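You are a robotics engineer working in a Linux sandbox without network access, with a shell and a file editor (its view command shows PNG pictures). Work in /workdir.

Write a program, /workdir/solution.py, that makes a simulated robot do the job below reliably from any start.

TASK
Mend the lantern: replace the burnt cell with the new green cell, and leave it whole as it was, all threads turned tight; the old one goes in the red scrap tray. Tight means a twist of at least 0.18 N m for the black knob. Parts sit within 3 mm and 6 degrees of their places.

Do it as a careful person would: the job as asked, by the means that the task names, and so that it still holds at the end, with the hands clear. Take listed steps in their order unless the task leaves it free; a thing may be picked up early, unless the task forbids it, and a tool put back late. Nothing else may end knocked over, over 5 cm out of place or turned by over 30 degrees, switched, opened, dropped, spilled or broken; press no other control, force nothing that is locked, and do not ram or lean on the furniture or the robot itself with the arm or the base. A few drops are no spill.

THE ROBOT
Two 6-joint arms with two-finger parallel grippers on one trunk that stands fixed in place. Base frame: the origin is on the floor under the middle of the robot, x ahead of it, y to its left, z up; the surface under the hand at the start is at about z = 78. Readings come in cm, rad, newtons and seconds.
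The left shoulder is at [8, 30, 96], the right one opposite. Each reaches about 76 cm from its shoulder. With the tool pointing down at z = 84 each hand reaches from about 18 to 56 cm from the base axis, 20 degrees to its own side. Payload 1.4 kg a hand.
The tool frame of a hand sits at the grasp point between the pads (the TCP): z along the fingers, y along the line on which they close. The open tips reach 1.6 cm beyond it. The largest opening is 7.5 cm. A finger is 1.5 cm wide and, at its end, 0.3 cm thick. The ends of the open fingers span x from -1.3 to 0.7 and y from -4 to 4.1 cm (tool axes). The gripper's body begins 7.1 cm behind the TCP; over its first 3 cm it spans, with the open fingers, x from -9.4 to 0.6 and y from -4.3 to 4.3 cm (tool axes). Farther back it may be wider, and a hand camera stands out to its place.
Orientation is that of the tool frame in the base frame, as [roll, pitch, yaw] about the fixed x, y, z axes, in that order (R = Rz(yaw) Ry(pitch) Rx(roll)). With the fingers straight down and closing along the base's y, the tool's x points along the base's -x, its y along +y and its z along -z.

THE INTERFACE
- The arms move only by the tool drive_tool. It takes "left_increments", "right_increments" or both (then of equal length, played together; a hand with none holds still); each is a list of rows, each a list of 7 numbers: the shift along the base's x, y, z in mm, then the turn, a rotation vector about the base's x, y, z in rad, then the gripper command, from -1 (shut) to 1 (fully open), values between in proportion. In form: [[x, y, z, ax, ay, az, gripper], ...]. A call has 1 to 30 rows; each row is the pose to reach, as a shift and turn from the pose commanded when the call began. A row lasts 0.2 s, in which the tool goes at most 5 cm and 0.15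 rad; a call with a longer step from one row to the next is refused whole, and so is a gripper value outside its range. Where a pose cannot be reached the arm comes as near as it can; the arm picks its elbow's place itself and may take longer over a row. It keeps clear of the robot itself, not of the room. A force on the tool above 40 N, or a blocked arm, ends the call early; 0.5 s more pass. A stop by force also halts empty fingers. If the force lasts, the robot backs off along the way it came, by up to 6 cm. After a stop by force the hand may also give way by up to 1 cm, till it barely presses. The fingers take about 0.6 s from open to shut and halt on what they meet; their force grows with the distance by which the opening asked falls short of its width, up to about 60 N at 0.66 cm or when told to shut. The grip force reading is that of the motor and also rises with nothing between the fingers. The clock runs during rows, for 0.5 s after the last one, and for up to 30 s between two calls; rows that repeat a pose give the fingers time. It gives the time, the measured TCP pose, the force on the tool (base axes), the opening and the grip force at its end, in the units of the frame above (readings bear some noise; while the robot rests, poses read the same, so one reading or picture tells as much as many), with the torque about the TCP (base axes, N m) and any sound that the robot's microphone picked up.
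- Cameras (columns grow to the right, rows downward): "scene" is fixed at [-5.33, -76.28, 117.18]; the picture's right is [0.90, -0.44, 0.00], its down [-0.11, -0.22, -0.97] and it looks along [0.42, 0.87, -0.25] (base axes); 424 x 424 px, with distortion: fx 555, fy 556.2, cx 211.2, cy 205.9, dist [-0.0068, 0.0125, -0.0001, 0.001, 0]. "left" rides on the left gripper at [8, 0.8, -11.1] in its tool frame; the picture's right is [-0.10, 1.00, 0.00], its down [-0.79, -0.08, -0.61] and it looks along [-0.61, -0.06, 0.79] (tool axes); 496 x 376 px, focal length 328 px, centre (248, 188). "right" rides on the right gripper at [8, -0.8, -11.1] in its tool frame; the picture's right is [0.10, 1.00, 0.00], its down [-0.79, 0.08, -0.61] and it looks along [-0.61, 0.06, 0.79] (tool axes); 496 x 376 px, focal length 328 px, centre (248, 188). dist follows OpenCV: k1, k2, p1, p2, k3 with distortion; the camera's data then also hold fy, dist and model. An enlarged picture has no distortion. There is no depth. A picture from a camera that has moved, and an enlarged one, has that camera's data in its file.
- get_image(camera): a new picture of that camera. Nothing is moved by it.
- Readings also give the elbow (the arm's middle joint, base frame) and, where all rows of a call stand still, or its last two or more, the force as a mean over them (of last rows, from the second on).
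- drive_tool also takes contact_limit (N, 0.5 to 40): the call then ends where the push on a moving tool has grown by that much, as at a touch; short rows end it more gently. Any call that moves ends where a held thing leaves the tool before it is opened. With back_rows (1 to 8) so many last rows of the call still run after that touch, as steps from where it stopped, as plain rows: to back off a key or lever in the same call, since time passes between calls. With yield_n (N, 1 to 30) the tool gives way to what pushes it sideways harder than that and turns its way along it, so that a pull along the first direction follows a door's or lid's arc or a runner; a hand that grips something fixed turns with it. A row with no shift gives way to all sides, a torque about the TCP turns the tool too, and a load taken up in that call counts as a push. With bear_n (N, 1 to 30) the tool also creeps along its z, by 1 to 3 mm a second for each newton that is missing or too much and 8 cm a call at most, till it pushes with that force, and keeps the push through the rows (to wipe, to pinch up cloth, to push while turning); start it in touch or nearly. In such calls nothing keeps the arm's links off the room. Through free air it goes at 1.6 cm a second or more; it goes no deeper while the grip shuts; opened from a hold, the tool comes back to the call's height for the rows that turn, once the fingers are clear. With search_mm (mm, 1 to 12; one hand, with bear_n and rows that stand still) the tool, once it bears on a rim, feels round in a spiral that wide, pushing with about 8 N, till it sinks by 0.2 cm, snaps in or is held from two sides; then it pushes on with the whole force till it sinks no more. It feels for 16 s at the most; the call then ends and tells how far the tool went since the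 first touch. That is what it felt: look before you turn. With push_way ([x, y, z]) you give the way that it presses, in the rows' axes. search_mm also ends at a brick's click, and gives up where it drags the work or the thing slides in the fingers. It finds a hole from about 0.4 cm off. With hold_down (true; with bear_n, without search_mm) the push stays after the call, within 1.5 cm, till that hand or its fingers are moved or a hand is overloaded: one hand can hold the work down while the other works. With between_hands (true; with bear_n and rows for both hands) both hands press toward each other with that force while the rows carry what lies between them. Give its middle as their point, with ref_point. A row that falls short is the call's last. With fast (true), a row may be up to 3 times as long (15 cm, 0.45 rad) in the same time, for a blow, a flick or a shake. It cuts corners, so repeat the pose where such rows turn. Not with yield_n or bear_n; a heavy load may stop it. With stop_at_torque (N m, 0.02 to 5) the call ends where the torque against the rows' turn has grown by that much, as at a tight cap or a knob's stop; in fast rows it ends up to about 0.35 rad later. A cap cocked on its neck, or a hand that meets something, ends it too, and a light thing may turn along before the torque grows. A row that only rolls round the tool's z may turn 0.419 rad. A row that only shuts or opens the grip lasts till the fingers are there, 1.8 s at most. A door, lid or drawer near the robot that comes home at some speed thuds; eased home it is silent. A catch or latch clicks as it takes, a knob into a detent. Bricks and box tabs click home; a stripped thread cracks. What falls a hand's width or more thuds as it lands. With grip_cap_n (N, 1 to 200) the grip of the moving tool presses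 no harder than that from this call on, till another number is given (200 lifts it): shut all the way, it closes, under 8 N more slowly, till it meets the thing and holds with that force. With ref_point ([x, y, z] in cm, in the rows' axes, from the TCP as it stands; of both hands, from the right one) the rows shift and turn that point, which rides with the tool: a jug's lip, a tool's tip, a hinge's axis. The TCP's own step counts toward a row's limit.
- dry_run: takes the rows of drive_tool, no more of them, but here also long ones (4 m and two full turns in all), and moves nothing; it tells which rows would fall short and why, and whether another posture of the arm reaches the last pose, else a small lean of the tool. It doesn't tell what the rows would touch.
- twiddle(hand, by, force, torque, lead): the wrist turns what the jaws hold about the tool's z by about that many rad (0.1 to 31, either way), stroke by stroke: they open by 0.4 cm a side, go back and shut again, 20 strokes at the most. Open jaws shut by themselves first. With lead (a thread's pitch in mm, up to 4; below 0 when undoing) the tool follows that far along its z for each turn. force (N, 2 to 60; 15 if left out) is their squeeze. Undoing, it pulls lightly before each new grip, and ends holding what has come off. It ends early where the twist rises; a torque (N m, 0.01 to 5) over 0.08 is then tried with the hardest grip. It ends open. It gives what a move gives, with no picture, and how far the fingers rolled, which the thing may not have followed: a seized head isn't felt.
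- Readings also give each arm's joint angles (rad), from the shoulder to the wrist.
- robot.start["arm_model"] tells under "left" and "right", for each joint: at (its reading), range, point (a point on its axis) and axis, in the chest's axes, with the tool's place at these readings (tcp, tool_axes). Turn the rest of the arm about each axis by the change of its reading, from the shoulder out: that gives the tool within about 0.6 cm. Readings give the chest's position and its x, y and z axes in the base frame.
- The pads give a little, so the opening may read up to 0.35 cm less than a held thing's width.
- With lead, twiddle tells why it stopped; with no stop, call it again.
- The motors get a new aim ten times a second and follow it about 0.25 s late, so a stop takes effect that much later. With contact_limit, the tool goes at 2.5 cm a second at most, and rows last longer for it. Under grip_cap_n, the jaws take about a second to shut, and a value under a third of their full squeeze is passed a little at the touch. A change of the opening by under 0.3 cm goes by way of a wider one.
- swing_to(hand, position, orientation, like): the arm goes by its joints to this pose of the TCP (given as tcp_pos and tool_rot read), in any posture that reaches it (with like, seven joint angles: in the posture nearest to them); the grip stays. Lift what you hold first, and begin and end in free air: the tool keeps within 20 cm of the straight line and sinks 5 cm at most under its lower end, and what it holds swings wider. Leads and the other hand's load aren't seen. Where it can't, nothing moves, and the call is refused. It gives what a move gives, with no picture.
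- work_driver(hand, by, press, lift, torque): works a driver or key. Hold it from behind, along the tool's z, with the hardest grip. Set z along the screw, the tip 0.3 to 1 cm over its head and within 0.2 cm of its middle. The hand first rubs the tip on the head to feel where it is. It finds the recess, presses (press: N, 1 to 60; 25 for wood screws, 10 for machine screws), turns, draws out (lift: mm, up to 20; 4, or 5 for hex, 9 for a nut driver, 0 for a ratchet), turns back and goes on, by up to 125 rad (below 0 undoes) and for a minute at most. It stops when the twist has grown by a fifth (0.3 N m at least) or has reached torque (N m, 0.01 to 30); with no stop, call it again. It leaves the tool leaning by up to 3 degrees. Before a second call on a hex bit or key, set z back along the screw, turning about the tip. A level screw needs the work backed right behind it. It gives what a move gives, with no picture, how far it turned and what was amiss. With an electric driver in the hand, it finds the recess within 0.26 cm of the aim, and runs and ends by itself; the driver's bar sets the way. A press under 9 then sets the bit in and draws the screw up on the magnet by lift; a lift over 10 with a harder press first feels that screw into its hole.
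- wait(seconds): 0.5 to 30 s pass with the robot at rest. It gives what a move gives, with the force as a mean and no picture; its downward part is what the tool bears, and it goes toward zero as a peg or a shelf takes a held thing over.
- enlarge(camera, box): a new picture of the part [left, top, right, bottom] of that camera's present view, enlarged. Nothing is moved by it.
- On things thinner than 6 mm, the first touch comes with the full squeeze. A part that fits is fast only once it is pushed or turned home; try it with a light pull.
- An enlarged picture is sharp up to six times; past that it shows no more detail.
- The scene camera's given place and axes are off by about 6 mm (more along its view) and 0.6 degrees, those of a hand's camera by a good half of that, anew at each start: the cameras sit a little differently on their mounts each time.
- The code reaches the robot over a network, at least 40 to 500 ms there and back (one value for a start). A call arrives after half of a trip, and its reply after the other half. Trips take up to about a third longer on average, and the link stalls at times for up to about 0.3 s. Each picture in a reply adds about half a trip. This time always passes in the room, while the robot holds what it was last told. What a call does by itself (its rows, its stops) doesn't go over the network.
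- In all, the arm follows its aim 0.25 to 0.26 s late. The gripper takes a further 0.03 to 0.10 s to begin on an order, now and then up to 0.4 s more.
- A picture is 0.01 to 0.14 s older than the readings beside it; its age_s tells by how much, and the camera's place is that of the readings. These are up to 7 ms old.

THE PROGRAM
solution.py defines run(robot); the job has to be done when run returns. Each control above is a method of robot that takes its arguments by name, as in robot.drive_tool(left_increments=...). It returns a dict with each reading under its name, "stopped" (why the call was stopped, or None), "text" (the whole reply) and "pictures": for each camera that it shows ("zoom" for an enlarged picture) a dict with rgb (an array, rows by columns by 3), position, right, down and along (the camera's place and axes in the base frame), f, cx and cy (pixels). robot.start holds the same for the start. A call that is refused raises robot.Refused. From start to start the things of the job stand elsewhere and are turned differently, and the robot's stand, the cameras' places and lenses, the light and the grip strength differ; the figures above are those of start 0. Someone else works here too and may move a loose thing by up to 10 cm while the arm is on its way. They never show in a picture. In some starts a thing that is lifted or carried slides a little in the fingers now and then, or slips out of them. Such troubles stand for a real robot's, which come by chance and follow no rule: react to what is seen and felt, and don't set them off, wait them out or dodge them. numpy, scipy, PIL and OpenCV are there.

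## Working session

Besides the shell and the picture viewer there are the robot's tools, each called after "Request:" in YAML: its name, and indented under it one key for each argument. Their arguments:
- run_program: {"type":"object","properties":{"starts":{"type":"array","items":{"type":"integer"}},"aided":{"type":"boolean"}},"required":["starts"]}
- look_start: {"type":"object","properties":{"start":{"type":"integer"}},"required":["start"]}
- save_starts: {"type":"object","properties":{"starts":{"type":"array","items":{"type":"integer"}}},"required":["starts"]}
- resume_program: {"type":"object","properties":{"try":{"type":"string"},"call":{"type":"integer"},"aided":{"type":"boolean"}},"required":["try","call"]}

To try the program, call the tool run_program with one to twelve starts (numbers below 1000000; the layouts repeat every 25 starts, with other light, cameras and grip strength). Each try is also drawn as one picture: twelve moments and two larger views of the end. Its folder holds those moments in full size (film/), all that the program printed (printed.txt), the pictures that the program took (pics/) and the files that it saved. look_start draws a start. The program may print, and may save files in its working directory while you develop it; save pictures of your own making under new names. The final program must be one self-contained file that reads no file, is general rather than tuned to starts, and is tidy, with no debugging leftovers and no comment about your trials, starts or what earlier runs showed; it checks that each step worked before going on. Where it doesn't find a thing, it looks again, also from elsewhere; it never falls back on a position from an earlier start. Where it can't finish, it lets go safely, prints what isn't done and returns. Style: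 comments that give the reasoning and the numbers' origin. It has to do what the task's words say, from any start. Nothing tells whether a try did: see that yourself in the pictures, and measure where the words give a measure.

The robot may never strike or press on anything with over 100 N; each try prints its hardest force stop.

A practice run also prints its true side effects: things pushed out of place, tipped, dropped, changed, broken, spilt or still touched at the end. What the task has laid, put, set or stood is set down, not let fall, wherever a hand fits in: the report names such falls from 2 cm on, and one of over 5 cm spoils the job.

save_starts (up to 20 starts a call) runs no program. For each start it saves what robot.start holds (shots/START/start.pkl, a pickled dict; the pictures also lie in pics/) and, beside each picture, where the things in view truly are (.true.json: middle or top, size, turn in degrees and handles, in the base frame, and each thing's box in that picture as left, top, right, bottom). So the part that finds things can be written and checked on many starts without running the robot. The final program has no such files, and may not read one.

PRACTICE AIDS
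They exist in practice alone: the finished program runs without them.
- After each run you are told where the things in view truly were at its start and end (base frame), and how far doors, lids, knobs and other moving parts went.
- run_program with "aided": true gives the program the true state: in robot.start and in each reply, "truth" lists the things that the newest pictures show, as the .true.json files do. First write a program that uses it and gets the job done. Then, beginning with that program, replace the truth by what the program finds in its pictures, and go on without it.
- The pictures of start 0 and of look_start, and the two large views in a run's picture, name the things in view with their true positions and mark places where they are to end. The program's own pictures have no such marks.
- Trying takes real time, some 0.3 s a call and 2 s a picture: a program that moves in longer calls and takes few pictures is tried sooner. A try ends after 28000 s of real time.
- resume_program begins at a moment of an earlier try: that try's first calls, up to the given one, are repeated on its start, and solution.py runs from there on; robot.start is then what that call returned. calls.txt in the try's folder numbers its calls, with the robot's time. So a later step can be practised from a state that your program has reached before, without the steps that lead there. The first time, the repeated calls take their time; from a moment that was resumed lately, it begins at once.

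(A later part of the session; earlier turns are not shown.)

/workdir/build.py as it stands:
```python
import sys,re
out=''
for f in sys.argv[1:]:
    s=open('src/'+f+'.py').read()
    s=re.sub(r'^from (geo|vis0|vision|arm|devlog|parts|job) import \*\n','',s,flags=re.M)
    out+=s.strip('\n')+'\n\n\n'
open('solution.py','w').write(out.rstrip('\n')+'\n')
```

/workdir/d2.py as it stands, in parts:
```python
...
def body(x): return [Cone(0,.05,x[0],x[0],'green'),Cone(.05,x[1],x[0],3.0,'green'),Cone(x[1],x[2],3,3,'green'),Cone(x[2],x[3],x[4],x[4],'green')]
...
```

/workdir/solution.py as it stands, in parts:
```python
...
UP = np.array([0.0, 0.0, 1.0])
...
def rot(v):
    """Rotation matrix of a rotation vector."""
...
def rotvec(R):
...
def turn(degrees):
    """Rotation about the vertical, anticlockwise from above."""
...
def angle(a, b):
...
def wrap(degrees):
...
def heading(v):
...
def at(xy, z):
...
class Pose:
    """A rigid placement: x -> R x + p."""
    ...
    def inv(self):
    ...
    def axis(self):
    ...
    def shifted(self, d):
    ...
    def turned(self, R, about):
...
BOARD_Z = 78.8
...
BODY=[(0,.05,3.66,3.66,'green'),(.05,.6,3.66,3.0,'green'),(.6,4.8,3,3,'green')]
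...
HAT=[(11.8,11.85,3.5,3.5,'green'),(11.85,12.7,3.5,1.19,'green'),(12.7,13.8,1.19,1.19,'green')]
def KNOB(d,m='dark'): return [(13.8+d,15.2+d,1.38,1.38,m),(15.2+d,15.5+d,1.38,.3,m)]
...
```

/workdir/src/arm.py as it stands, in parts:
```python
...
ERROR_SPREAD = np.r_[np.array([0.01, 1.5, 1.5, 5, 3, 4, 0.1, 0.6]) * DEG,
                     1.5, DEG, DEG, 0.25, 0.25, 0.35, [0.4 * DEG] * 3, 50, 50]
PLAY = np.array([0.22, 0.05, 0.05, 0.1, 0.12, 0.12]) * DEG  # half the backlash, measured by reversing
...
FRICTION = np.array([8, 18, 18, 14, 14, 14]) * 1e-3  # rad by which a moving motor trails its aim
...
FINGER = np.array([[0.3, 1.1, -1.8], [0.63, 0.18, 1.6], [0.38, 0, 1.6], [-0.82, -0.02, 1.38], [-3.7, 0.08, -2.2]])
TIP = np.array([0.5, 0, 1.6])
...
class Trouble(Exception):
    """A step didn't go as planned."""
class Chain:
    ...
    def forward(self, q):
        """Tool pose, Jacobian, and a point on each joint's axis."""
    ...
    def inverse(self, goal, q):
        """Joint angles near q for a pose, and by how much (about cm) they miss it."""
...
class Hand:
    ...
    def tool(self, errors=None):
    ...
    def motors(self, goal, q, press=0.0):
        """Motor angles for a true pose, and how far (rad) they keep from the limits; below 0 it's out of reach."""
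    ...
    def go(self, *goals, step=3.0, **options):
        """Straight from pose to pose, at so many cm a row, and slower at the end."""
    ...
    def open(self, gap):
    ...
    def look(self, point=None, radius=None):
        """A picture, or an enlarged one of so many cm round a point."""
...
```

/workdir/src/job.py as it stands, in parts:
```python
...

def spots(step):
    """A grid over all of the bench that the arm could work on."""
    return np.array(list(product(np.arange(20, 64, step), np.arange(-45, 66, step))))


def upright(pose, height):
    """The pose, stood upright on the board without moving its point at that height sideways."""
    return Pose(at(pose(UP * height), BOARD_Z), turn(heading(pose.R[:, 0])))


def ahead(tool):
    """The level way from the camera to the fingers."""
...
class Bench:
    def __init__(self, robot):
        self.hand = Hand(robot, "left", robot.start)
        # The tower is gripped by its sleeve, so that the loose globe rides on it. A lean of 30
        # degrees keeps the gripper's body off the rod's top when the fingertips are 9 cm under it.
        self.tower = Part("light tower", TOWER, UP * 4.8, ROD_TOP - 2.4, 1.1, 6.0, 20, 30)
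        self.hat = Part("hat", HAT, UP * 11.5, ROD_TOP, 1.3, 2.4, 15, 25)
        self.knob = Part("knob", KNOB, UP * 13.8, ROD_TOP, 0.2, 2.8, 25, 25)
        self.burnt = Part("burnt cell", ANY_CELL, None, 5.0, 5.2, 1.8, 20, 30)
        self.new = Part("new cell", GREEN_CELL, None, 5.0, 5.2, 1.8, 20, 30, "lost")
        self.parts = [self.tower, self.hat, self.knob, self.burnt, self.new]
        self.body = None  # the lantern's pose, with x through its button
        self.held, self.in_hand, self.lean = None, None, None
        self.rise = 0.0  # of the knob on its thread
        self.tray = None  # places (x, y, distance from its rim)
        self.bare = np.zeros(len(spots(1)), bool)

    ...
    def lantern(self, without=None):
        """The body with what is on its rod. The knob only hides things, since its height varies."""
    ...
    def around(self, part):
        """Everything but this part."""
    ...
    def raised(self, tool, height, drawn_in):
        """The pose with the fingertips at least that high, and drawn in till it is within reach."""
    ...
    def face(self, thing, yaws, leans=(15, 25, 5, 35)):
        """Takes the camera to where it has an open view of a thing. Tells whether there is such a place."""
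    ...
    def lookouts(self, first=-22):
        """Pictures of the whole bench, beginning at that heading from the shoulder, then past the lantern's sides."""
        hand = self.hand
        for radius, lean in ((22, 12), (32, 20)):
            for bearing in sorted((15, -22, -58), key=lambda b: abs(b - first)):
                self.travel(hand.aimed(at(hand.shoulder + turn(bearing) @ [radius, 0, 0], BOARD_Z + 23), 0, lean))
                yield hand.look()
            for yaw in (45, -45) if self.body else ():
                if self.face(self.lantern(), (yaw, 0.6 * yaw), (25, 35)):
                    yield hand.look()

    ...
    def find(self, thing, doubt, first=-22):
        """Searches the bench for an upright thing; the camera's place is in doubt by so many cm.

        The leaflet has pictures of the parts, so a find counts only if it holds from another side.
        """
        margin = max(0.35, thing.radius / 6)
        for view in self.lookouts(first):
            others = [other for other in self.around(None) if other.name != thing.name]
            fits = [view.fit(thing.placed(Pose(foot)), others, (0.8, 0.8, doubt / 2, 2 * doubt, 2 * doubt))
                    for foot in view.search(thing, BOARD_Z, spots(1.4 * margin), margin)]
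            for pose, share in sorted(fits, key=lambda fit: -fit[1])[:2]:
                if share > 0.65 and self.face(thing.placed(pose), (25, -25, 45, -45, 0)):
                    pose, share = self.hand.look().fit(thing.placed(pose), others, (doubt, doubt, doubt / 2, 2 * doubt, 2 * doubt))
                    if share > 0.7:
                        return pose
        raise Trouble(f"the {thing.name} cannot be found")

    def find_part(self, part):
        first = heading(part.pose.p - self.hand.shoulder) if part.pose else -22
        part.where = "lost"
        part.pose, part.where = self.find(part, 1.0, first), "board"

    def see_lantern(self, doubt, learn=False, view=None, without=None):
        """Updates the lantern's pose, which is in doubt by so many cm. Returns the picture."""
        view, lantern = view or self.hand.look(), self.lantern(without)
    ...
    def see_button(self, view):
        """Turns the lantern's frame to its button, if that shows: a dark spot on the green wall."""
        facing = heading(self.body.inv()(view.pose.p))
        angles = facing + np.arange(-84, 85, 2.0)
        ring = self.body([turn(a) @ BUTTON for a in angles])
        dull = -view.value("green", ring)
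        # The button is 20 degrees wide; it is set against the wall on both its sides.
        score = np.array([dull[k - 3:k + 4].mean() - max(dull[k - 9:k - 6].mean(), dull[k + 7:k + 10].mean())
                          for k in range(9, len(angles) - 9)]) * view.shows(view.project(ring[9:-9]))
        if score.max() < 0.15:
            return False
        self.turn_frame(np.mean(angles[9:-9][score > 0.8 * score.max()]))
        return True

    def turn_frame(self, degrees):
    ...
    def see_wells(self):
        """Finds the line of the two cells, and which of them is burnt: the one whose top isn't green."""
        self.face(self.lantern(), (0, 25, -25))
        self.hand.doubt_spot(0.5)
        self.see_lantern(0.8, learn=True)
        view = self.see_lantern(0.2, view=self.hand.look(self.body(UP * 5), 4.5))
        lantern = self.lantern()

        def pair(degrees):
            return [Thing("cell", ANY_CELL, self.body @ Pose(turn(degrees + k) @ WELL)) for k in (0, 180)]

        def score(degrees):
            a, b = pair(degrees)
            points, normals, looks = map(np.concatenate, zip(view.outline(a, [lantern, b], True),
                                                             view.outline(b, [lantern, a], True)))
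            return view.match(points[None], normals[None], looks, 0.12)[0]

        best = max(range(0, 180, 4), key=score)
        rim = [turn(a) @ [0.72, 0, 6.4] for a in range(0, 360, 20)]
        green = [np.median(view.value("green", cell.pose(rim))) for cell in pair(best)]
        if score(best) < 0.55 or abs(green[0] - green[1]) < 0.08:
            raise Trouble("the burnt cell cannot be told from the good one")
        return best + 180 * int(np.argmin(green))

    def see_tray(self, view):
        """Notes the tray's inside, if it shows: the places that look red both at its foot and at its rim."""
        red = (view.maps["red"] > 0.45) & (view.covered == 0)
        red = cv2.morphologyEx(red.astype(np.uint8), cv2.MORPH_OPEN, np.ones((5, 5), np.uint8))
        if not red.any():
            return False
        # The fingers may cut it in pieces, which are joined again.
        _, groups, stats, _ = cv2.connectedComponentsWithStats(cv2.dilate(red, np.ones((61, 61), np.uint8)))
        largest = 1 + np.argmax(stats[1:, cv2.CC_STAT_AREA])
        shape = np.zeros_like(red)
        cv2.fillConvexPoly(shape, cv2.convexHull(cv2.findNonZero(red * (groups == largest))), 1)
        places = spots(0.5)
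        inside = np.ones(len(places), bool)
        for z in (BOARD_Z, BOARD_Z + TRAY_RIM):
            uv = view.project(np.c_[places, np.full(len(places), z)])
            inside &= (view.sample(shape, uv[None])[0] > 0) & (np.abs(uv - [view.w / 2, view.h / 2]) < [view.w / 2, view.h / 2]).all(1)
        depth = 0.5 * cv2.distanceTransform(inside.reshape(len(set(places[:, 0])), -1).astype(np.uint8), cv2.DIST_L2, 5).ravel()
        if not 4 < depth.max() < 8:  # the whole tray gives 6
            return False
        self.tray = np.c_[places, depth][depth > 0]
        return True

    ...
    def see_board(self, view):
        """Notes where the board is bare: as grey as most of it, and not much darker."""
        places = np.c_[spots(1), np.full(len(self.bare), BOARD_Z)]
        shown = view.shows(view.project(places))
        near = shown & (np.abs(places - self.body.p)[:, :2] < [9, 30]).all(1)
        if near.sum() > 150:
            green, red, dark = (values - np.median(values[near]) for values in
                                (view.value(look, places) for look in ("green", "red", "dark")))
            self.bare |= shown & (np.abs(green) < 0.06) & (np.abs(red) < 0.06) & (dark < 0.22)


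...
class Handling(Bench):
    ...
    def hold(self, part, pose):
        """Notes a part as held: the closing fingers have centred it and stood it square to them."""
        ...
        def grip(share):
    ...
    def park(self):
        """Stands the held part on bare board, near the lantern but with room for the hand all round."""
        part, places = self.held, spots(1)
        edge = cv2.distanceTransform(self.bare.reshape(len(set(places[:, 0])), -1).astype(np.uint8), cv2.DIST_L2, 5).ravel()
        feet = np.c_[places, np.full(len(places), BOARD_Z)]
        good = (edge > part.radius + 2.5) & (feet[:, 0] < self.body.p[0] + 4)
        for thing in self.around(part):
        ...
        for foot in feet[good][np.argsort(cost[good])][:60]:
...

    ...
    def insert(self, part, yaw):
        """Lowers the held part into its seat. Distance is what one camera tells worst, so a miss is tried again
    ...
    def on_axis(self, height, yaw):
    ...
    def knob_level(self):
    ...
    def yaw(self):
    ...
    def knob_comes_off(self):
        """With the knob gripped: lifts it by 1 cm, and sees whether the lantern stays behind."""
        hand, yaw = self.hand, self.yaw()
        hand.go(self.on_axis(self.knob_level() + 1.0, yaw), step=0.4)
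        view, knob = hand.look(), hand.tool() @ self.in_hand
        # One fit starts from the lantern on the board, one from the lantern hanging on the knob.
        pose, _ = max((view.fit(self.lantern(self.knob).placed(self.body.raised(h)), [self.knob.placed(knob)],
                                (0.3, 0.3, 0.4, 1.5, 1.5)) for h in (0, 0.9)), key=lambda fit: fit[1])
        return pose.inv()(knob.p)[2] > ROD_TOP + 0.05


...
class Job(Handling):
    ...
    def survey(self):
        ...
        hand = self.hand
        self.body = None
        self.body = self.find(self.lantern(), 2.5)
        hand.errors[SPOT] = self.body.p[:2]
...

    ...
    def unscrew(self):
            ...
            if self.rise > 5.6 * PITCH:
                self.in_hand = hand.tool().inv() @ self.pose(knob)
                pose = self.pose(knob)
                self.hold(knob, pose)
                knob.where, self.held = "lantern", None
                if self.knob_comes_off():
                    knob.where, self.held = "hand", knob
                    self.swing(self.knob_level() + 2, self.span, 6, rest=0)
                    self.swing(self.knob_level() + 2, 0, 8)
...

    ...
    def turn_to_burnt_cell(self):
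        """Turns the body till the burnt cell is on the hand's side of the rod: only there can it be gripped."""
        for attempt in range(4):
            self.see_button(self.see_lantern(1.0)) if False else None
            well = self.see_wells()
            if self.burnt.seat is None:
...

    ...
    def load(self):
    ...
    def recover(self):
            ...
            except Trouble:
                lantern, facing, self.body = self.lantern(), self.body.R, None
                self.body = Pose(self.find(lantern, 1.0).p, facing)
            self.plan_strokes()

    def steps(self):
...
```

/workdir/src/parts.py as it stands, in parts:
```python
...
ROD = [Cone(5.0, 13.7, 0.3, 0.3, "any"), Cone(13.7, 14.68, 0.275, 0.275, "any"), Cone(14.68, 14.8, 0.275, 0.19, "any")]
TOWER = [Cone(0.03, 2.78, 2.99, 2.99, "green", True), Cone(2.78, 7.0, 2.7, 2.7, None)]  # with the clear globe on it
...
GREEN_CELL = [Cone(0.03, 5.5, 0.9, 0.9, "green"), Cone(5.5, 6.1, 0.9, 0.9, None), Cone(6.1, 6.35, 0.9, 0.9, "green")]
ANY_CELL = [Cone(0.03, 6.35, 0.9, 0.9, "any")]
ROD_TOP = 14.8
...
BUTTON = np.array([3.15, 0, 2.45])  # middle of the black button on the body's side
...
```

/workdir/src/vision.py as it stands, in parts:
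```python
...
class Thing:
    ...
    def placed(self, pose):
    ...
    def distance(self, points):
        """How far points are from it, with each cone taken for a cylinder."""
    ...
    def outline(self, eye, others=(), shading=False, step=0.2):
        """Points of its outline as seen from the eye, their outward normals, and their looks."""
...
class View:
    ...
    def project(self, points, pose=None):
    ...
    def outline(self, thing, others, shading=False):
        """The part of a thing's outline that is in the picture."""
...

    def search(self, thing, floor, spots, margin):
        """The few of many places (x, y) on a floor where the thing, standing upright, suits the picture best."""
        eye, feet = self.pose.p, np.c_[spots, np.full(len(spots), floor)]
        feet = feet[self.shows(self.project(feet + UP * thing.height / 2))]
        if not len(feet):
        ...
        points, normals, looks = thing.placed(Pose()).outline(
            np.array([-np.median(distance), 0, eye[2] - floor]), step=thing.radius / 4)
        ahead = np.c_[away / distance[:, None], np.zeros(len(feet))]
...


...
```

```bash
cd /workdir; python3 - <<'E'
s=open('src/job.py').read()
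s=s.replace("            self.see_button(self.see_lantern(1.0)) if False else None\n","").replace("for attempt in range(4):\n            well","for _ in range(4):\n            well")
s=s.replace("        self.body = None\n        self.body = self.find(self.lantern(), 2.5)","        self.body = self.find(self.lantern(), 2.5)")
s=s.replace("""                lantern, facing, self.body = self.lantern(), self.body.R, None
                self.body = Pose(self.find(lantern, 1.0).p, facing)""","""                self.body = Pose(self.find(self.lantern(), 1.0).p, self.body.R)""")
s=s.replace("""                self.in_hand = hand.tool().inv() @ self.pose(knob)
                pose = self.pose(knob)
                self.hold(knob, pose)
                knob.where, self.held = "lantern", None
                if self.knob_comes_off():
                    knob.where, self.held = "hand", knob
""","""                if self.knob_comes_off():
""")
s=s.replace("""        hand, yaw = self.hand, self.yaw()
        hand.go(self.on_axis(self.knob_level() + 1.0, yaw), step=0.4)
        view, knob = hand.look(), hand.tool() @ self.in_hand
""","""        hand = self.hand
        in_hand = hand.tool().inv() @ self.pose(self.knob)
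        hand.go(self.on_axis(self.knob_level() + 1.0, self.yaw()), step=0.4)
        view, knob = hand.look(), hand.tool() @ in_hand
""")
s=s.replace("""        return pose.inv()(knob.p)[2] > ROD_TOP + 0.05
""","""        if pose.inv()(knob.p)[2] > ROD_TOP + 0.05:
            self.hold(self.knob, knob)
        return self.held is self.knob
""")
open('src/job.py','w').write(s)
E
cat > src/dev.py <<'E'
from job import *
import pickle, time, traceback
np.set_printoptions(precision=2,suppress=True,linewidth=220)
J=[None];LAST={}
def note(*a):
    with open('notes.txt','a') as f: print(*a,file=f)
def plain(v): return (v.p,v.R) if isinstance(v,Pose) else v
def dump(**d):
    with open('log.pkl','ab') as f: pickle.dump({k:plain(v) for k,v in d.items()},f)
SHORT={'black knob':'K','lantern body':'B','lantern hat':'H','lantern globe':'G','light tower':'T','green cell':'gc','burnt cell':'bc','red scrap tray':'tray'}
def tru(*names):
    ts=[t for t in LAST.get('truth') or [] if t['name'] in SHORT and 'centre' in t and (not names or SHORT[t['name']] in names)]
    return ' | '.join(f"{SHORT[t['name']]} {' '.join('%g'%x for x in t['centre'])} y{t.get('yaw',0):g}"+(f" t{t['tilt']}" if t.get('tilt') else '') for t in ts)
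class Spy:
    def __init__(s,robot): s.r=robot;s.start=robot.start;s.Refused=robot.Refused;s.n=0
    def __getattr__(s,name):
        def call(**kw):
            r=getattr(s.r,name)(**kw);s.n+=1
            if name!='drive_tool': LAST['truth']=r.get('truth');LAST['n']=s.n
            else:
                extra=[x for x in r['text'].split('\n') if x and not x.startswith(('left_','right_','chest','t:','left joints','right joints'))]
                if extra or r['stopped']: note('   !!',s.n,r['stopped'],extra)
            return r
        return call
def wrap_method(cls,name,before=None,after=None):
    f=getattr(cls,name)
    def g(self,*a,**k):
        if before: before(self,*a,**k)
        r=f(self,*a,**k)
        if after: after(self,r,*a,**k)
        return r
    setattr(cls,name,g)
def hook():
    def after_follow(h,r,goals,press=0,**k):
        T=h.tool();g=goals[-1];e=T.p-g.p;a=ahead(g)
        note('      mv',h.robot.n,'t',h.reply['t'],'tip',T(TIP)-UP*BOARD_Z,'err',np.array([e@a,e@np.cross(UP,a),e[2]]),np.degrees(rotvec(T.R@g.R.T)).round(1),'P',press,'F',np.array(h.reply[h.side+'_wrist_force']).round(0),'Tz',h.twist,'gap',h.gap)
    wrap_method(Hand,'follow',after=after_follow)
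    def after_look(h,v,*a,**k):
        j=J[0];v.n=LAST['n']
        dump(kind='look',side=h.side,n=v.n,r={k:x for k,x in h.reply.items() if k not in('pictures','arm_model')},tool=h.tool(),pose=v.pose,errors=h.errors.copy(),truth=LAST['truth'])
    wrap_method(Hand,'look',after=after_look)
    wrap_method(Hand,'shut',after=lambda h,r,f:note('    shut',f,h.gap,h.reply['left_grip_force']))
    def after_fit(v,r,thing,others,spread,aside=None):
        p=r[0];m=UP*thing.height/2
        note('    fit',getattr(v,'n',0),thing.name,'sp',spread[0],'share %.2f'%r[1],'foot',p.p-UP*BOARD_Z,'tilt',np.degrees(p.axis[:2]).round(1),'moved',p(m)-thing.pose(m))
        dump(kind='fit',n=getattr(v,'n',0),name=thing.name,cones=[tuple(c) for c in thing.cones],prior=thing.pose,found=p,share=r[1],view=v.pose,spread=spread,aside=aside,others=[(o.name,[tuple(c) for c in o.cones],plain(o.pose)) for o in others])
    wrap_method(View,'fit',after=after_fit)
    def state(j,r,*a,**k):
        rel=j.body.inv()(j.pose(j.held).p) if j.held else ''
        note('   = rel',rel,'head %.0f'%heading(j.body.R[:,0]),'||',tru())
    wrap_method(Bench,'see_lantern',after=state);wrap_method(Bench,'see_part',after=lambda j,r,p,d:p.where!='lantern' and state(j,r))
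    wrap_method(Bench,'see_held',after=lambda j,r,*a:note('   = held',j.in_hand.p,'pitch %.1f'%(angle(j.in_hand.axis,-UP)-j.lean),'||',tru()))
    def fmt(x): return x.name if isinstance(x,Thing) else ('%.1f'%x if isinstance(x,float) else '' if isinstance(x,(View,Pose)) else x)
    for n in 'find take lift lower let_go set_down park fetch line_up insert straddle regrip shift_lantern recover'.split():
        wrap_method(Job,n,before=lambda j,*a,n=n,**k:note('  >',n,*map(fmt,a)))
    for n in 'see_button see_wells see_tray seat_miss knob_comes_off way_in tray_place'.split():
        wrap_method(Job,n,after=lambda j,r,*a,n=n,**k:note('  <',n,r,*map(fmt,a),'rise %.2f'%j.rise))
    wrap_method(Job,'plan_strokes',after=lambda j,r:note('  < span',j.span,j.knob.lean,np.degrees(j.hand.errors[:8]),j.hand.errors[8],j.hand.errors[11:14]))
    f=Trouble.__init__
    def init(s,*a): f(s,*a);note(' ## TROUBLE',*a)
    Trouble.__init__=init
    def attempt(j,step,f=Job.attempt):
        k=j.done=getattr(j,'done',-1)+1
        note('STEP',k,j.steps()[k][0],'call',j.robot.n,'t',j.hand.reply['t'],'real %.0f'%(time.time()-T0))
        f(j,step)
    Job.attempt=attempt
    wrap_method(Job,'__init__',after=lambda j,r,robot:J.__setitem__(0,j))
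T0=time.time();run0=run
def run(robot):
    hook()
    try: run0(Spy(robot))
    except Exception:
        note(traceback.format_exc());print(traceback.format_exc()[-600:])
    note('END t',J[0].hand.reply['t'],'real %.0f'%(time.time()-T0))
E
cat > sim2.py <<'E'
"""stand-in with flat rendering and crude contact; only for catching logic errors"""
import sys,os,pickle,json,time,runpy
sys.path.insert(0,'/workdir/src')
from arm import *
class Sim:
    class Refused(Exception):pass
    def __init__(s,st):
        s.start=pickle.load(open(f'/workdir/shots/{st}/start.pkl','rb'));rng=np.random.default_rng(st)
        tr={t['name']:t for c in('left','right','scene') for t in json.load(open(f'/workdir/shots/{st}/pics/000_{c}.true.json'))['things'] if 'centre' in t}
        s.H={k:Hand(None,k,s.start) for k in('left','right')};h=s.h=s.H['left'];h.errors[:11]+=rng.normal(size=11)*ERROR_SPREAD[:11]*.6
        s.cmd={k:x.read for k,x in s.H.items()}
        s.r={k:v for k,v in s.start.items() if k not in('pictures','arm_model')};s.r['text']='';s.r['stopped']=None
        L=np.array(tr['lantern body']['centre']);s.L0=L;s.tray=np.array(tr['red scrap tray']['centre']) if 'red scrap tray' in tr else L+[-1,-28.5,0]
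        B=Pose(at(L,78.8),turn(180));c=tr['green cell']['centre'] if 'green cell' in tr else L+[-8,-10,0]
        s.P={'B':B,'T':B.raised(4.8),'H':B.raised(11.5),'K':B.raised(13.8),'bc':B@Pose([0,1.45,.45]),'g':B@Pose([0,-1.45,.45]),'gc':Pose(at(c,78.8))}
        s.C={'B':BODY+ROD,'T':TOWER,'H':HAT,'K':KNOB,'bc':ANY_CELL,'g':GREEN_CELL,'gc':GREEN_CELL}
        s.held=None;s.turns=0.;s.gap=7.5;s.tw=0;s.on=True
    def stack(s): return [k for k,p in s.P.items() if np.linalg.norm((p.p-s.P['B'].p)[:2])<2 and p.p[2]<94]
    def floor(s,k,p):
        d=(p.p-s.P['B'].p)[:2];r=np.linalg.norm(d)
        if k=='B' or r>3.6: return 78.8+.4*(np.abs(p.p-s.tray)[:2]<5).all()
        if k in('bc','gc'):
            ok=np.linalg.norm(s.P['B'].inv()(p.p)[:2]-[0,1.45])<.25 or s.P[k].p[2]<83.4;return 78.8+(.45 if ok else 5)
        seat,mouth={'T':(4.8,12.4),'H':(11.5,14.8),'K':(14.4,14.8)}[k]
        return 78.8+(seat if r<.22 or s.P[k].p[2]<78.8+mouth-.15 else mouth)
    def row(s,side,goal,g):
        h=s.H[side];aim=h.chain.inverse(goal,h.q)[0];q=np.clip(h.q,aim-FRICTION,aim+FRICTION);T0=h.tool()
        h.slack=np.clip(h.slack+h.q-q,-PLAY,PLAY);h.q=q
        if side=='right': return
        T=h.tool();k=s.held
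        if k:
            p=T@s.grip;whole=k=='B' or (k=='K' and s.on)
            if k=='K' and p.p[2]<93.35 and 'K' in s.stack():
                d=wrap(heading(T.R[:,1])-heading(T0.R[:,1]))/360
                if s.P['B'].p[2]<79.1: s.turns=min(s.turns+d,6.3);s.on=s.turns<5.8;s.tw=-np.sign(d)*(.13+max(0,.02-s.turns)*360*.0125) if abs(d)>1e-4 else s.tw
            whole=k=='B' or (k=='K' and s.on)
            f=(78.8+(0 if k=='B' else 13.8+max(0,s.turns)*.1)) if whole else s.floor(k,p)
            if p.p[2]<f:
                want=T.shifted(UP*(f-p.p[2]))
                if whole and k=='K': want=T0.turned(turn(heading(T.R[:,1])-heading(T0.R[:,1])),s.P[k].p).shifted(UP*(f-s.P[k].p[2]))
                h.q=h.motors(want,h.q)[0]-h.slack;T=h.tool();p=T@s.grip
            if whole:
                up=p.p[2]-f>.3
                if up or s.P['B'].p[2]>78.85:
                    M=Pose(p.p,turn(heading(p.R[:,0])))@Pose(s.P[k].p,turn(heading(s.P[k].R[:,0]))).inv()
                    for n in s.stack():
                        if n!=k: s.P[n]=M@s.P[n]
                    dz=78.8+max(0,p.p[2]-f)-s.P['B'].p[2]
                    for n in s.stack():
                        if n!=k: s.P[n]=s.P[n].shifted(UP*dz)
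                if k=='K' or up or s.P['B'].p[2]>78.85: s.P[k]=Pose(p.p,turn(heading(p.R[:,0])))
            else: s.P[k]=p
        want=(g+1)*3.75
        if k and want>s.gap+.3:
            p=s.P[k];s.held=None
            if k=='B' or (k=='K' and s.on):
                dz=78.8-s.P['B'].p[2]
                for n in s.stack(): s.P[n]=s.P[n].shifted(UP*dz)
            else:
                f=s.floor(k,p);s.P[k]=Pose(at(p.p,f))
                if p.p[2]-f>.5: print('DROP',k,p.p[2]-f)
            if k in'THK' and k in s.stack(): s.P[k]=Pose(at(s.P['B'].p,s.P[k].p[2]))
        if not s.held:
            s.gap=want;tip=T(TIP);best=0
            if want<.1:
                for n,p in s.P.items():
                    z=tip[2]-p.p[2];w,lo,hi={'B':(.6,9,13),'T':(6,0,2.5),'H':(2.4,1,2),'K':(2.8,-.5,1.1)}.get(n,(1.8,3,6))
                    if np.linalg.norm((tip-p.p)[:2])<1.1 and lo<z<hi and w>best: best,s.held=w,n
                if s.held:
                    n=s.held;s.gap=best-.1;s.grip=T.inv()@s.P[n];print('grip',n,s.grip.p.round(2)) if abs(s.grip.p[1])>.25 else 0
    def drive_tool(s,**kw):
        s.r=dict(s.r,stopped=None)
        for side in('left','right'):
            rows=kw.get(side+'_increments')
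            if not rows: continue
            a=np.array([[0]*7]+rows);k=3 if kw.get('fast') else 1
            assert len(rows)<=30 and np.linalg.norm(np.diff(a[:,:3],axis=0),axis=1).max()<=50*k
            Rs=Rotation.from_rotvec(a[:,3:6]);assert (Rs[1:]*Rs[:-1].inv()).magnitude().max()<=.15*k
            o=s.cmd[side];h=s.H[side]
            for r in a[1:]:
                s.cmd[side]=Pose(o.p+r[:3]/10,rot(r[3:6])@o.R);s.row(side,s.cmd[side],r[6]);s.r['t']=round(s.r['t']+.2,1)
                if 'stop_at_torque' in kw and s.tw>.13+kw['stop_at_torque']: s.r['stopped']='torque';s.cmd[side]=h.chain.forward(h.q)[0];break
            T=h.read=h.chain.forward(h.q)[0];s.r['t']=round(s.r['t']+.9,1)
            s.r.update({side+'_tcp_pos':T.p,side+'_tool_rot':Rotation.from_matrix(T.R).as_euler('xyz'),side+'_joint angles':np.insert(h.q,2,0)})
        s.r['left_finger_gap']=s.gap;s.r['left_ft_torque']=[0,0,round(s.tw,2) if s.held=='K' else 0]
        return s.r
    def render(s,box):
        h=s.h;w=h.wide;T=h.tool();cam=T@h.bracket;k=w.w/(box[2]-box[0]);f=w.f[0]*k;c=(w.centre+.5-box[:2])*k
        pr=lambda X:(lambda x:x[:,:2]/np.maximum(x[:,2:],.3)*f+c-.5)((np.asarray(X)-cam.p)@cam.R)
        im=np.zeros((w.h,w.w,3),np.uint8)+np.uint8([50,45,40])
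        def poly(X,col):
            X=np.array(X,float);X=X[(X-cam.p)@cam.axis>1]
            if len(X)>2: cv2.fillConvexPoly(im,cv2.convexHull((np.clip(pr(X),-4000,4000)*16).round().astype(np.int32)),col,cv2.LINE_AA,4)
        poly([(s.L0[0]-1+x,s.L0[1]+y,78.8) for x in np.linspace(-12,12,13) for y in np.linspace(-38,38,39)],(140,143,146))
        items=[(s.tray,[(s.tray[0]+x,s.tray[1]+y,z) for x in(-6.5,6.5) for y in(-6,6) for z in(78.8,82.3)],(150,30,25),0)]
        a=np.linspace(0,2*np.pi,60);ring=np.c_[np.cos(a),np.sin(a),0*a]
        for n,p in s.P.items():
            for cn in s.C[n]:
                col={'K':(28,28,30),'bc':(45,35,28)}.get(n) or ((175,178,175) if cn.look is None else (90,90,90) if cn.look=='any' else (70,170,90) if n in('g','gc') else (35,100,58))
                z0=cn.z0
                if n in('g','bc','gc') and n in s.stack() and p.p[2]<s.P['B'].p[2]+4.7: z0=max(z0,s.P['B'].p[2]+4.7-p.p[2])
                if n in('g','bc') and 'T' in s.stack() and s.P['T'].p[2]<s.P['B'].p[2]+6: continue
                top=p(UP*cn.z1)[2]
                segs=[(z0,cn.z1)] if cn.r0!=.3 and cn.r0!=.275 else [(z,min(z+.5,cn.z1)) for z in np.arange(z0,cn.z1,.5)]
                for z0,z1 in segs: items.append((p.p,p(np.vstack([ring*(cn.r0-.02)+UP*z0,ring*(cn.r1-.02)+UP*z1])),col,p(UP*z0)[2]+(2.3 if n in('g','bc','gc') and np.linalg.norm((p.p-cam.p)[:2])<np.linalg.norm((s.P['B'].p-cam.p)[:2])-.7 else 0)))
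        B=s.P['B']
        if (cam.p-B(BUTTON))@B.R[:,0]>0: items.append((B.p,B(BUTTON+.55*ring[:,[2,0,1]]),(30,30,30),B.p[2]+1))
        items.sort(key=lambda i:(-round(np.linalg.norm(((B.p if np.linalg.norm((i[0]-B.p)[:2])<2 else i[0])-cam.p)[:2]),1),i[3]))
        for _,X,col,_ in items: poly(X,col)
        for sg in(-1,1): poly(T((np.vstack([FINGER,[(.6,3,-6),(-6,0,-6)]])+[0,s.gap/2,0])*[1,sg,1]),(40,40,42))
        im=np.clip(im+np.random.normal(0,1.5,im.shape),0,255).astype(np.uint8);rd=h.read@h.bracket
        if os.environ.get('PICS'): s.k=getattr(s,'k',0)+1;cv2.imwrite('p%03d.png'%s.k,im[...,::-1])
        return dict(rgb=im,position=rd.p,right=rd.R[:,0],down=rd.R[:,1],along=rd.R[:,2],f=f,cx=c[0],cy=c[1])
    def truth(s):
        N={'K':'black knob','B':'lantern body','H':'lantern hat','T':'light tower','gc':'green cell','bc':'burnt cell'}
        return [dict(name=n,centre=s.P[k].p.round(1).tolist(),yaw=round(heading(s.P[k].R[:,0]))) for k,n in N.items()]
    def get_image(s,camera): return dict(pictures={camera:s.render(np.array([0,0,496,376]))},truth=s.truth())
    def enlarge(s,camera,box):
        assert box[0]>=0 and box[1]>=0 and box[2]<=496 and box[3]<=376
        return dict(pictures=dict(zoom=s.render(np.array(box))),truth=s.truth())
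if __name__=='__main__':
    d='/tmp/sim'+sys.argv[1];os.makedirs(d,exist_ok=True);os.chdir(d);os.system('rm -f *');t=time.time()
    m=Sim(int(sys.argv[1]));runpy.run_path(sys.argv[2] if len(sys.argv)>2 else "/workdir/solution.py")['run'](m);print('t',m.r['t'],'cpu',round(time.time()-t),'turns',round(m.turns,2),m.truth())
E
python3 build.py geo vision parts arm job dev && PICS=1 timeout 550 python3 sim2.py 0; grep -v ' mv ' /tmp/sim0/notes.txt | cut -c1-150 | head -60
```

```text
Gave up: the new cell doesn't sit in its place. Not done: put in the new cell, turn the lantern back, put on the light tower, put on the hat, screw the knob tight, stand the lantern as it stood, take the hand away.
t 518.0 cpu 23 turns 5.82 [{'name': 'black knob', 'centre': [44.5, 33.0, 78.8], 'yaw': 0}, {'name': 'lantern body', 'centre': [42.9, 15.0, 78.8], 'yaw': 72}, {'name': 'lantern hat', 'centre': [40.5, 42.1, 78.8], 'yaw': 0}, {'name': 'light tower', 'centre': [37.5, 26.8, 78.8], 'yaw': 0}, {'name': 'green cell', 'centre': [41.5, 15.5, 79.2], 'yaw': 0}, {'name': 'burnt cell', 'centre': [42.7, -13.9, 79.2], 'yaw': 0}]
STEP 0 get the arms ready call 0 t 0.0 real 0
STEP 1 find the lantern call 3 t 6.2 real 0
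  > find lantern 2.5
    fit 5 lantern sp 0.8 share 0.99 foot [44.39 15.4   1.75] tilt [-2.3 -0.8] moved [-1.95  0.65  1.74]
    fit 7 lantern sp 2.5 share 0.98 foot [44.5  15.06  1.57] tilt [-2.2 -0.8] moved [ 0.12 -0.35 -0.18]
    fit 9 lantern sp 2.0 share 0.98 foot [44.28 15.52  1.46] tilt [-2.1 -1. ] moved [-0.15  0.45  1.46]
   = rel  head 0 || K 43.5 15 92.6 y180 | B 43.5 15 78.8 y180 | H 43.5 15 90.3 y180 | T 43.5 15 83.6 y180 | gc 31.6 -0.4 78.8 y0 | bc 43.5 13.6 79.2 y
    fit 11 lantern sp 2.0 share 0.98 foot [43.35 15.17  0.04] tilt [0.2 0.5] moved [0.31 0.19 0.04]
   = rel  head 0 || K 43.5 15 92.6 y180 | B 43.5 15 78.8 y180 | H 43.5 15 90.3 y180 | T 43.5 15 83.6 y180 | gc 31.6 -0.4 78.8 y0 | bc 43.5 13.6 79.2 y
    fit 13 lantern sp 2.0 share 0.99 foot [43.11 15.44  0.37] tilt [-0.4 -0. ] moved [-0.05 -0.1   0.37]
   = rel  head 0 || K 43.5 15 92.6 y180 | B 43.5 15 78.8 y180 | H 43.5 15 90.3 y180 | T 43.5 15 83.6 y180 | gc 31.6 -0.4 78.8 y0 | bc 43.5 13.6 79.2 y
    fit 15 lantern sp 2.0 share 0.98 foot [43.06 15.05 -0.16] tilt [-0.2 -0.8] moved [ 0.03 -0.2  -0.17]
   = rel  head 0 || K 43.5 15 92.6 y180 | B 43.5 15 78.8 y180 | H 43.5 15 90.3 y180 | T 43.5 15 83.6 y180 | gc 31.6 -0.4 78.8 y0 | bc 43.5 13.6 79.2 y
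    fit 17 lantern sp 2.0 share 0.98 foot [43.02 15.21  0.01] tilt [-0.6  0.2] moved [0.08 0.1  0.01]
   = rel  head 0 || K 43.5 15 92.6 y180 | B 43.5 15 78.8 y180 | H 43.5 15 90.3 y180 | T 43.5 15 83.6 y180 | gc 31.6 -0.4 78.8 y0 | bc 43.5 13.6 79.2 y
  < see_button True  rise 0.00
  < span 75 15 [ 0.   -1.18  2.62 -1.14 -1.    0.78  0.15  1.25] 0.6714474199066408 [-0.    0.09 -0.11]
STEP 2 find the new cell call 23 t 36.4 real 3
  > find new cell 1.0 -22
    fit 25 new cell sp 0.8 share 0.95 foot [31.21 -0.02  0.13] tilt [ 0.4 -0.2] moved [-0.04  0.38  0.13]
    fit 25 new cell sp 0.8 share 0.93 foot [30.99  0.39  0.62] tilt [0.2 0.3] moved [ 0.71 -1.14  0.62]
    fit 25 new cell sp 0.8 share 1.00 foot [40.57 14.12 -0.06] tilt [-0.   0.1] moved [-0.01  0.32 -0.06]
    fit 25 new cell sp 0.8 share 1.00 foot [42.82 17.49 -0.05] tilt [-0.1 -0. ] moved [-0.21 -0.23 -0.05]
    fit 27 new cell sp 1.0 share 1.00 foot [42.82 17.35 -0.06] tilt [-0.1 -0.2] moved [-0.   -0.15 -0.01]
STEP 3 take off the knob call 27 t 42.2 real 4
  > straddle 14.0
    fit 30 lantern sp 1.0 share 1.00 foot [42.98 15.22  0.12] tilt [ 0. -0.] moved [ 0.13 -0.05  0.12]
   = rel  head -179 || K 43.5 15 92.6 y180 | B 43.5 15 78.8 y180 | H 43.5 15 90.3 y180 | T 43.5 15 83.6 y180 | gc 31.6 -0.4 78.8 y0 | bc 43.5 13.6 79.
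  > regrip 14.0 -75 2.8 60
    fit 33 lantern sp 0.6 share 0.98 foot [43.18 15.27 -0.03] tilt [ 0.6 -0.2] moved [ 0.26  0.05 -0.03]
   = rel  head -179 || K 43.5 15 92.6 y180 | B 43.5 15 78.8 y180 | H 43.5 15 90.3 y180 | T 43.5 15 83.6 y180 | gc 31.6 -0.4 78.8 y0 | bc 43.5 13.6 79.
    shut 60 2.6999999999999997 0.0
  > regrip 14.0 -75 2.8 40
    fit 41 lantern sp 0.6 share 0.98 foot [43.22 15.29 -0.02] tilt [ 0.5 -0.2] moved [-0.07  0.03 -0.02]
   = rel  head -179 || K 43.5 15 92.6 y0 | B 43.5 15 78.8 y180 | H 43.5 15 90.3 y180 | T 43.5 15 83.6 y180 | gc 31.6 -0.4 78.8 y0 | bc 43.5 13.6 79.2 
    shut 40 2.6999999999999997 0.0
  > regrip 14.1 -75 2.8 40
    fit 48 lantern sp 0.6 share 0.99 foot [43.29 15.27 -0.  ] tilt [ 0.3 -0.1] moved [-0. -0. -0.]
   = rel  head -179 || K 43.5 15 92.7 y0 | B 43.5 15 78.8 y180 | H 43.5 15 90.3 y180 | T 43.5 15 83.6 y180 | gc 31.6 -0.4 78.8 y0 | bc 43.5 13.6 79.2 
    shut 40 2.6999999999999997 0.0
  > regrip 14.1 -75 2.8 40
    fit 55 lantern sp 0.6 share 0.99 foot [43.32 15.26  0.01] tilt [ 0.3 -0. ] moved [-0.01  0.01  0.01]
   = rel  head -179 || K 43.5 15 92.7 y0 | B 43.5 15 78.8 y180 | H 43.5 15 90.3 y180 | T 43.5 15 83.6 y180 | gc 31.6 -0.4 78.8 y0 | bc 43.5 13.6 79.2 
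    shut 40 2.6999999999999997 0.0
  > regrip 14.2 -75 2.8 40
    fit 62 lantern sp 0.6 share 0.98 foot [43.35 15.29  0.01] tilt [ 0.2 -0.3] moved [-0.    0.    0.01]
   = rel  head -179 || K 43.5 15 92.8 y0 | B 43.5 15 78.8 y180 | H 43.5 15 90.3 y180 | T 43.5 15 83.6 y180 | gc 31.6 -0.4 78.8 y0 | bc 43.5 13.6 79.2 
    shut 40 2.6999999999999997 0.0
  > regrip 14.2 -75 2.8 40
    fit 69 lantern sp 0.6 share 0.97 foot [43.38 15.3   0.01] tilt [ 0.1 -0.3] moved [0.   0.   0.01]
   = rel  head -179 || K 43.5 15 92.8 y0 | B 43.5 15 78.8 y180 | H 43.5 15 90.3 y180 | T 43.5 15 83.6 y180 | gc 31.6 -0.4 78.8 y0 | bc 43.5 13.6 79.2 
    shut 40 2.6999999999999997 0.0
  > regrip 14.2 -75 2.8 40
    fit 76 lantern sp 0.6 share 0.97 foot [43.4  15.29  0.01] tilt [ 0.1 -0.3] moved [0.   0.01 0.01]
   = rel  head -180 || K 43.5 15 92.9 y0 | B 43.5 15 78.8 y180 | H 43.5 15 90.3 y180 | T 43.5 15 83.6 y180 | gc 31.6 -0.4 78.8 y0 | bc 43.5 13.6 79.2 
    shut 40 2.6999999999999997 0.0
  > regrip 14.3 -75 2.8 40
    fit 83 lantern sp 0.6 share 0.97 foot [43.41 15.27  0.01] tilt [ 0.1 -0.3] moved [0.   0.   0.01]
   = rel  head -180 || K 43.5 15 92.9 y0 | B 43.5 15 78.8 y180 | H 43.5 15 90.3 y180 | T 43.5 15 83.6 y180 | gc 31.6 -0.4 78.8 y0 | bc 43.5 13.6 79.2 
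    shut 40 2.6999999999999997 0.0
```

```bash
cd /workdir; python3 - <<'E'
s=open('src/job.py').read()
def rep(a,b):
    global s
    assert s.count(a)==1,(s.count(a),a)
    s=s.replace(a,b)
rep("""        margin = max(0.35, thing.radius / 6)
        for view in self.lookouts(first):
            others = [other for other in self.around(None) if other.name != thing.name]
            fits = [view.fit(thing.placed(Pose(foot)), others, (0.8, 0.8, doubt / 2, 2 * doubt, 2 * doubt))
                    for foot in view.search(thing, BOARD_Z, spots(1.4 * margin), margin)]
            for pose, share in sorted(fits, key=lambda fit: -fit[1])[:2]:
                if share > 0.65 and self.face(thing.placed(pose), (25, -25, 45, -45, 0)):
                    pose, share = self.hand.look().fit(thing.placed(pose), others, (doubt, doubt, doubt / 2, 2 * doubt, 2 * doubt))
                    if share > 0.7:
                        return pose
""","""        margin = max(0.35, thing.radius / 6)
        others = [other for other in self.around(None) if other.name != thing.name]
        feet = spots(1.4 * margin)
        for other in others:
            feet = feet[other.distance(feet) > thing.radius]

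        def fit(view, pose, shift):
            pose, share = view.fit(thing.placed(pose), others, (shift, shift, doubt / 2, 2 * doubt, 2 * doubt))
            shown = len(view.outline(thing.placed(pose), others)[0]) / len(thing.placed(pose).outline(view.pose.p)[0])
            return share * min(1, shown / 0.6), pose  # one straight edge isn't a thing

        for view in self.lookouts(first):
            fits = [fit(view, Pose(foot), 0.8) for foot in view.search(thing, feet, margin)]
            for share, pose in sorted(fits, key=lambda found: -found[0])[:2]:
                if share > 0.65 and self.face(thing.placed(pose), (25, -25, 45, -45, 0)):
                    share, pose = fit(self.hand.look(), pose, doubt)
                    if share > 0.7:
                        return pose
""")
rep('''def spots(step):
    """A grid over all of the bench that the arm could work on."""
    return np.array(list(product(np.arange(20, 64, step), np.arange(-45, 66, step))))
''','''def spots(step):
    """A grid, at the board's height, over all of the bench that the arm could work on."""
    return np.array(list(product(np.arange(20, 64, step), np.arange(-45, 66, step), [BOARD_Z])))


def depths(inside, step):
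    """For a region of that grid, how far (cm) each spot is from the region's edge."""
    rows = inside.reshape(round(44 / step), -1).astype(np.uint8)
    return step * cv2.distanceTransform(np.pad(rows, 1), cv2.DIST_L2, 5)[1:-1, 1:-1].ravel()
''')
rep("""        for z in (BOARD_Z, BOARD_Z + TRAY_RIM):
            uv = view.project(np.c_[places, np.full(len(places), z)])
""","""        for height in (0, TRAY_RIM):
            uv = view.project(places + UP * height)
""")
rep("0.5 * cv2.distanceTransform(inside.reshape(len(set(places[:, 0])), -1).astype(np.uint8), cv2.DIST_L2, 5).ravel()","depths(inside, 0.5)")
rep("np.c_[places, depth][depth > 0]","np.c_[places[:, :2], depth][depth > 0]")
rep("places = np.c_[spots(1), np.full(len(self.bare), BOARD_Z)]","places = spots(1)")
rep("""        part, places = self.held, spots(1)
        edge = cv2.distanceTransform(self.bare.reshape(len(set(places[:, 0])), -1).astype(np.uint8), cv2.DIST_L2, 5).ravel()
        feet = np.c_[places, np.full(len(places), BOARD_Z)]
        good = (edge > part.radius + 2.5)""","""        part, feet = self.held, spots(1)
        good = (depths(self.bare, 1) > part.radius + 2.5)""")
rep("""        self.turn_frame(np.mean(angles[9:-9][score > 0.8 * score.max()]))
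        return True
""","""        found = np.mean(angles[9:-9][score > 0.8 * score.max()])
        self.button = found if self.button is None else self.button
        self.turn_frame(found - self.button)
        return True
""")
rep('''"""Turns the lantern's frame to its button, if that shows: a dark spot on the green wall."""''','''"""Tells how the lantern is turned from its button, if that shows: a dark spot on the green wall."""''')
rep("self.body = None  # the lantern's pose, with x through its button","self.body, self.button = None, None  # the lantern's pose, and its button's heading in that frame")
rep("""        self.see_lantern(0.8, learn=True)
        view =""","""        self.see_button(self.see_lantern(0.8, learn=True))
        view =""")
open('src/job.py','w').write(s)
s=open('src/vision.py').read()
rep('''    def search(self, thing, floor, spots, margin):
        """The few of many places (x, y) on a floor where the thing, standing upright, suits the picture best."""
        eye, feet = self.pose.p, np.c_[spots, np.full(len(spots), floor)]
''','''    def search(self, thing, feet, margin):
        """The few of many places on one level where the thing, standing upright, suits the picture best."""
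        eye = self.pose.p
''')
rep("eye[2] - floor]","eye[2] - feet[0, 2]]")
open('src/vision.py','w').write(s)
E
cat > nv.sh <<'E'
# nv.sh notes-file : compact view
sed 's/  */ /g; s/\[ /[/g; s/ \]/]/g; s/\.0\b//g; s/\b0\././g' "$@"
E
python3 build.py geo vision parts arm job dev && PICS=1 timeout 550 python3 sim2.py 0; grep -E 'STEP|TROUBLE|^  [<>]' /tmp/sim0/notes.txt | grep -v regrip | cut -c1-110 | sh nv.sh | tr '\n' ';' | cut -c1-5000
```

```text
Gave up: the new cell doesn't sit in its place. Not done: put in the new cell, turn the lantern back, put on the light tower, put on the hat, screw the knob tight, stand the lantern as it stood, take the hand away.
t 500.7 cpu 22 turns 5.82 [{'name': 'black knob', 'centre': [44.5, 33.0, 78.8], 'yaw': 0}, {'name': 'lantern body', 'centre': [42.9, 15.0, 78.8], 'yaw': 72}, {'name': 'lantern hat', 'centre': [40.5, 42.1, 78.8], 'yaw': 0}, {'name': 'light tower', 'centre': [37.5, 26.8, 78.8], 'yaw': 0}, {'name': 'green cell', 'centre': [41.5, 15.5, 79.2], 'yaw': 0}, {'name': 'burnt cell', 'centre': [42.7, -13.9, 79.2], 'yaw': 0}]
STEP 0 get the arms ready call 0 t 0 real 0;STEP 1 find the lantern call 3 t 6.2 real 0; > find lantern 2.5; < see_button True rise .00; < span 75 15 [. -1.18 2.62 -1.14 -.99 .8 .15 1.25] .6704277934661855 [-.01 .09 -.11];STEP 2 find the new cell call 23 t 36.4 real 3; > find new cell 1 -22;STEP 3 take off the knob call 27 t 42.6 real 4; > straddle 14; < knob_comes_off True rise .58; > lift knob True; > park; > set_down [44. 33. 78.8] 0 board; > lower ; > let_go board;STEP 4 take off the hat call 145 t 300.7 real 11; < way_in (0, 25) hat [43.47 15.23 90.31] (25, 31) rise .58; > take hat 0 25; > lift hat True; > park; > set_down [40. 42. 78.8] 0 board; > lower ; > let_go board;STEP 5 take off the light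 tower call 164 t 330.1 real 12; < way_in (0, 30) light tower [43.22 15.23 83.6] (30, 36) rise .58; > take light tower 0 30; > lift light tower True; > park; > set_down [37. 27. 78.8] 0 board; > lower ; > let_go board;STEP 6 turn the burnt cell to the front call 183 t 360.3 real 14; < see_button True rise .58; < see_wells 264 rise .58; > shift_lantern -108 [42.92 15.25 78.78]; > straddle 11.3; > lower .5; < see_button False rise .58; < see_wells 272 rise .58;STEP 7 put the burnt cell in the tray call 205 t 392.8 real 16; < see_tray False rise .58; < see_tray True rise .58; < tray_place [40.5 -14. 79.2] 28 rise .58; > take burnt cell 6.8 30; > lift burnt cell True; < see_tray True rise .58; < tray_place [43. -14. 79.2] 30 rise .58; > set_down [43. -14. 79.2] 0 tray; > lower ; > let_go tray;STEP 8 put in the new cell call 229 t 430.5 real 17; > fetch new cell 30; < way_in (0, 30) new cell [30.85 .19 78.99] [30, 36, 42, 48, 54] rise .58; > take new cell 0 30; > lift new cell False; > insert new cell 6.8; > line_up new cell 6.8 0; > lift new cell True; > line_up new cell 6.8 .2; > lower ; > let_go lantern; < seat_miss None new cell rise .58; ## TROUBLE the new cell doesn't sit in its place; > recover; < span 75 15 [-. .47 2.96 -1.68 -.88 .03 .07 1.08] .8316220221517837 [-.11 .17 -.1]; < seat_miss None new cell rise .58; ## TROUBLE the new cell doesn't sit in its place; > recover; < span 75 15 [-. .69 3. -1.73 -.88 -. .06 1.05] .8886292141584167 [-.11 .17 -.1]; < seat_miss None new cell rise .58; ## TROUBLE the new cell doesn't sit in its place; > recover; < span 75 15 [-. .87 3.02 -1.78 -.88 -.02 .05 1.02] .9367172528619291 [-.11 .18 -.1]; < seat_miss None new cell rise .58; ## TROUBLE the new cell doesn't sit in its place; ## TROUBLE the new cell doesn't sit in its place;
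```

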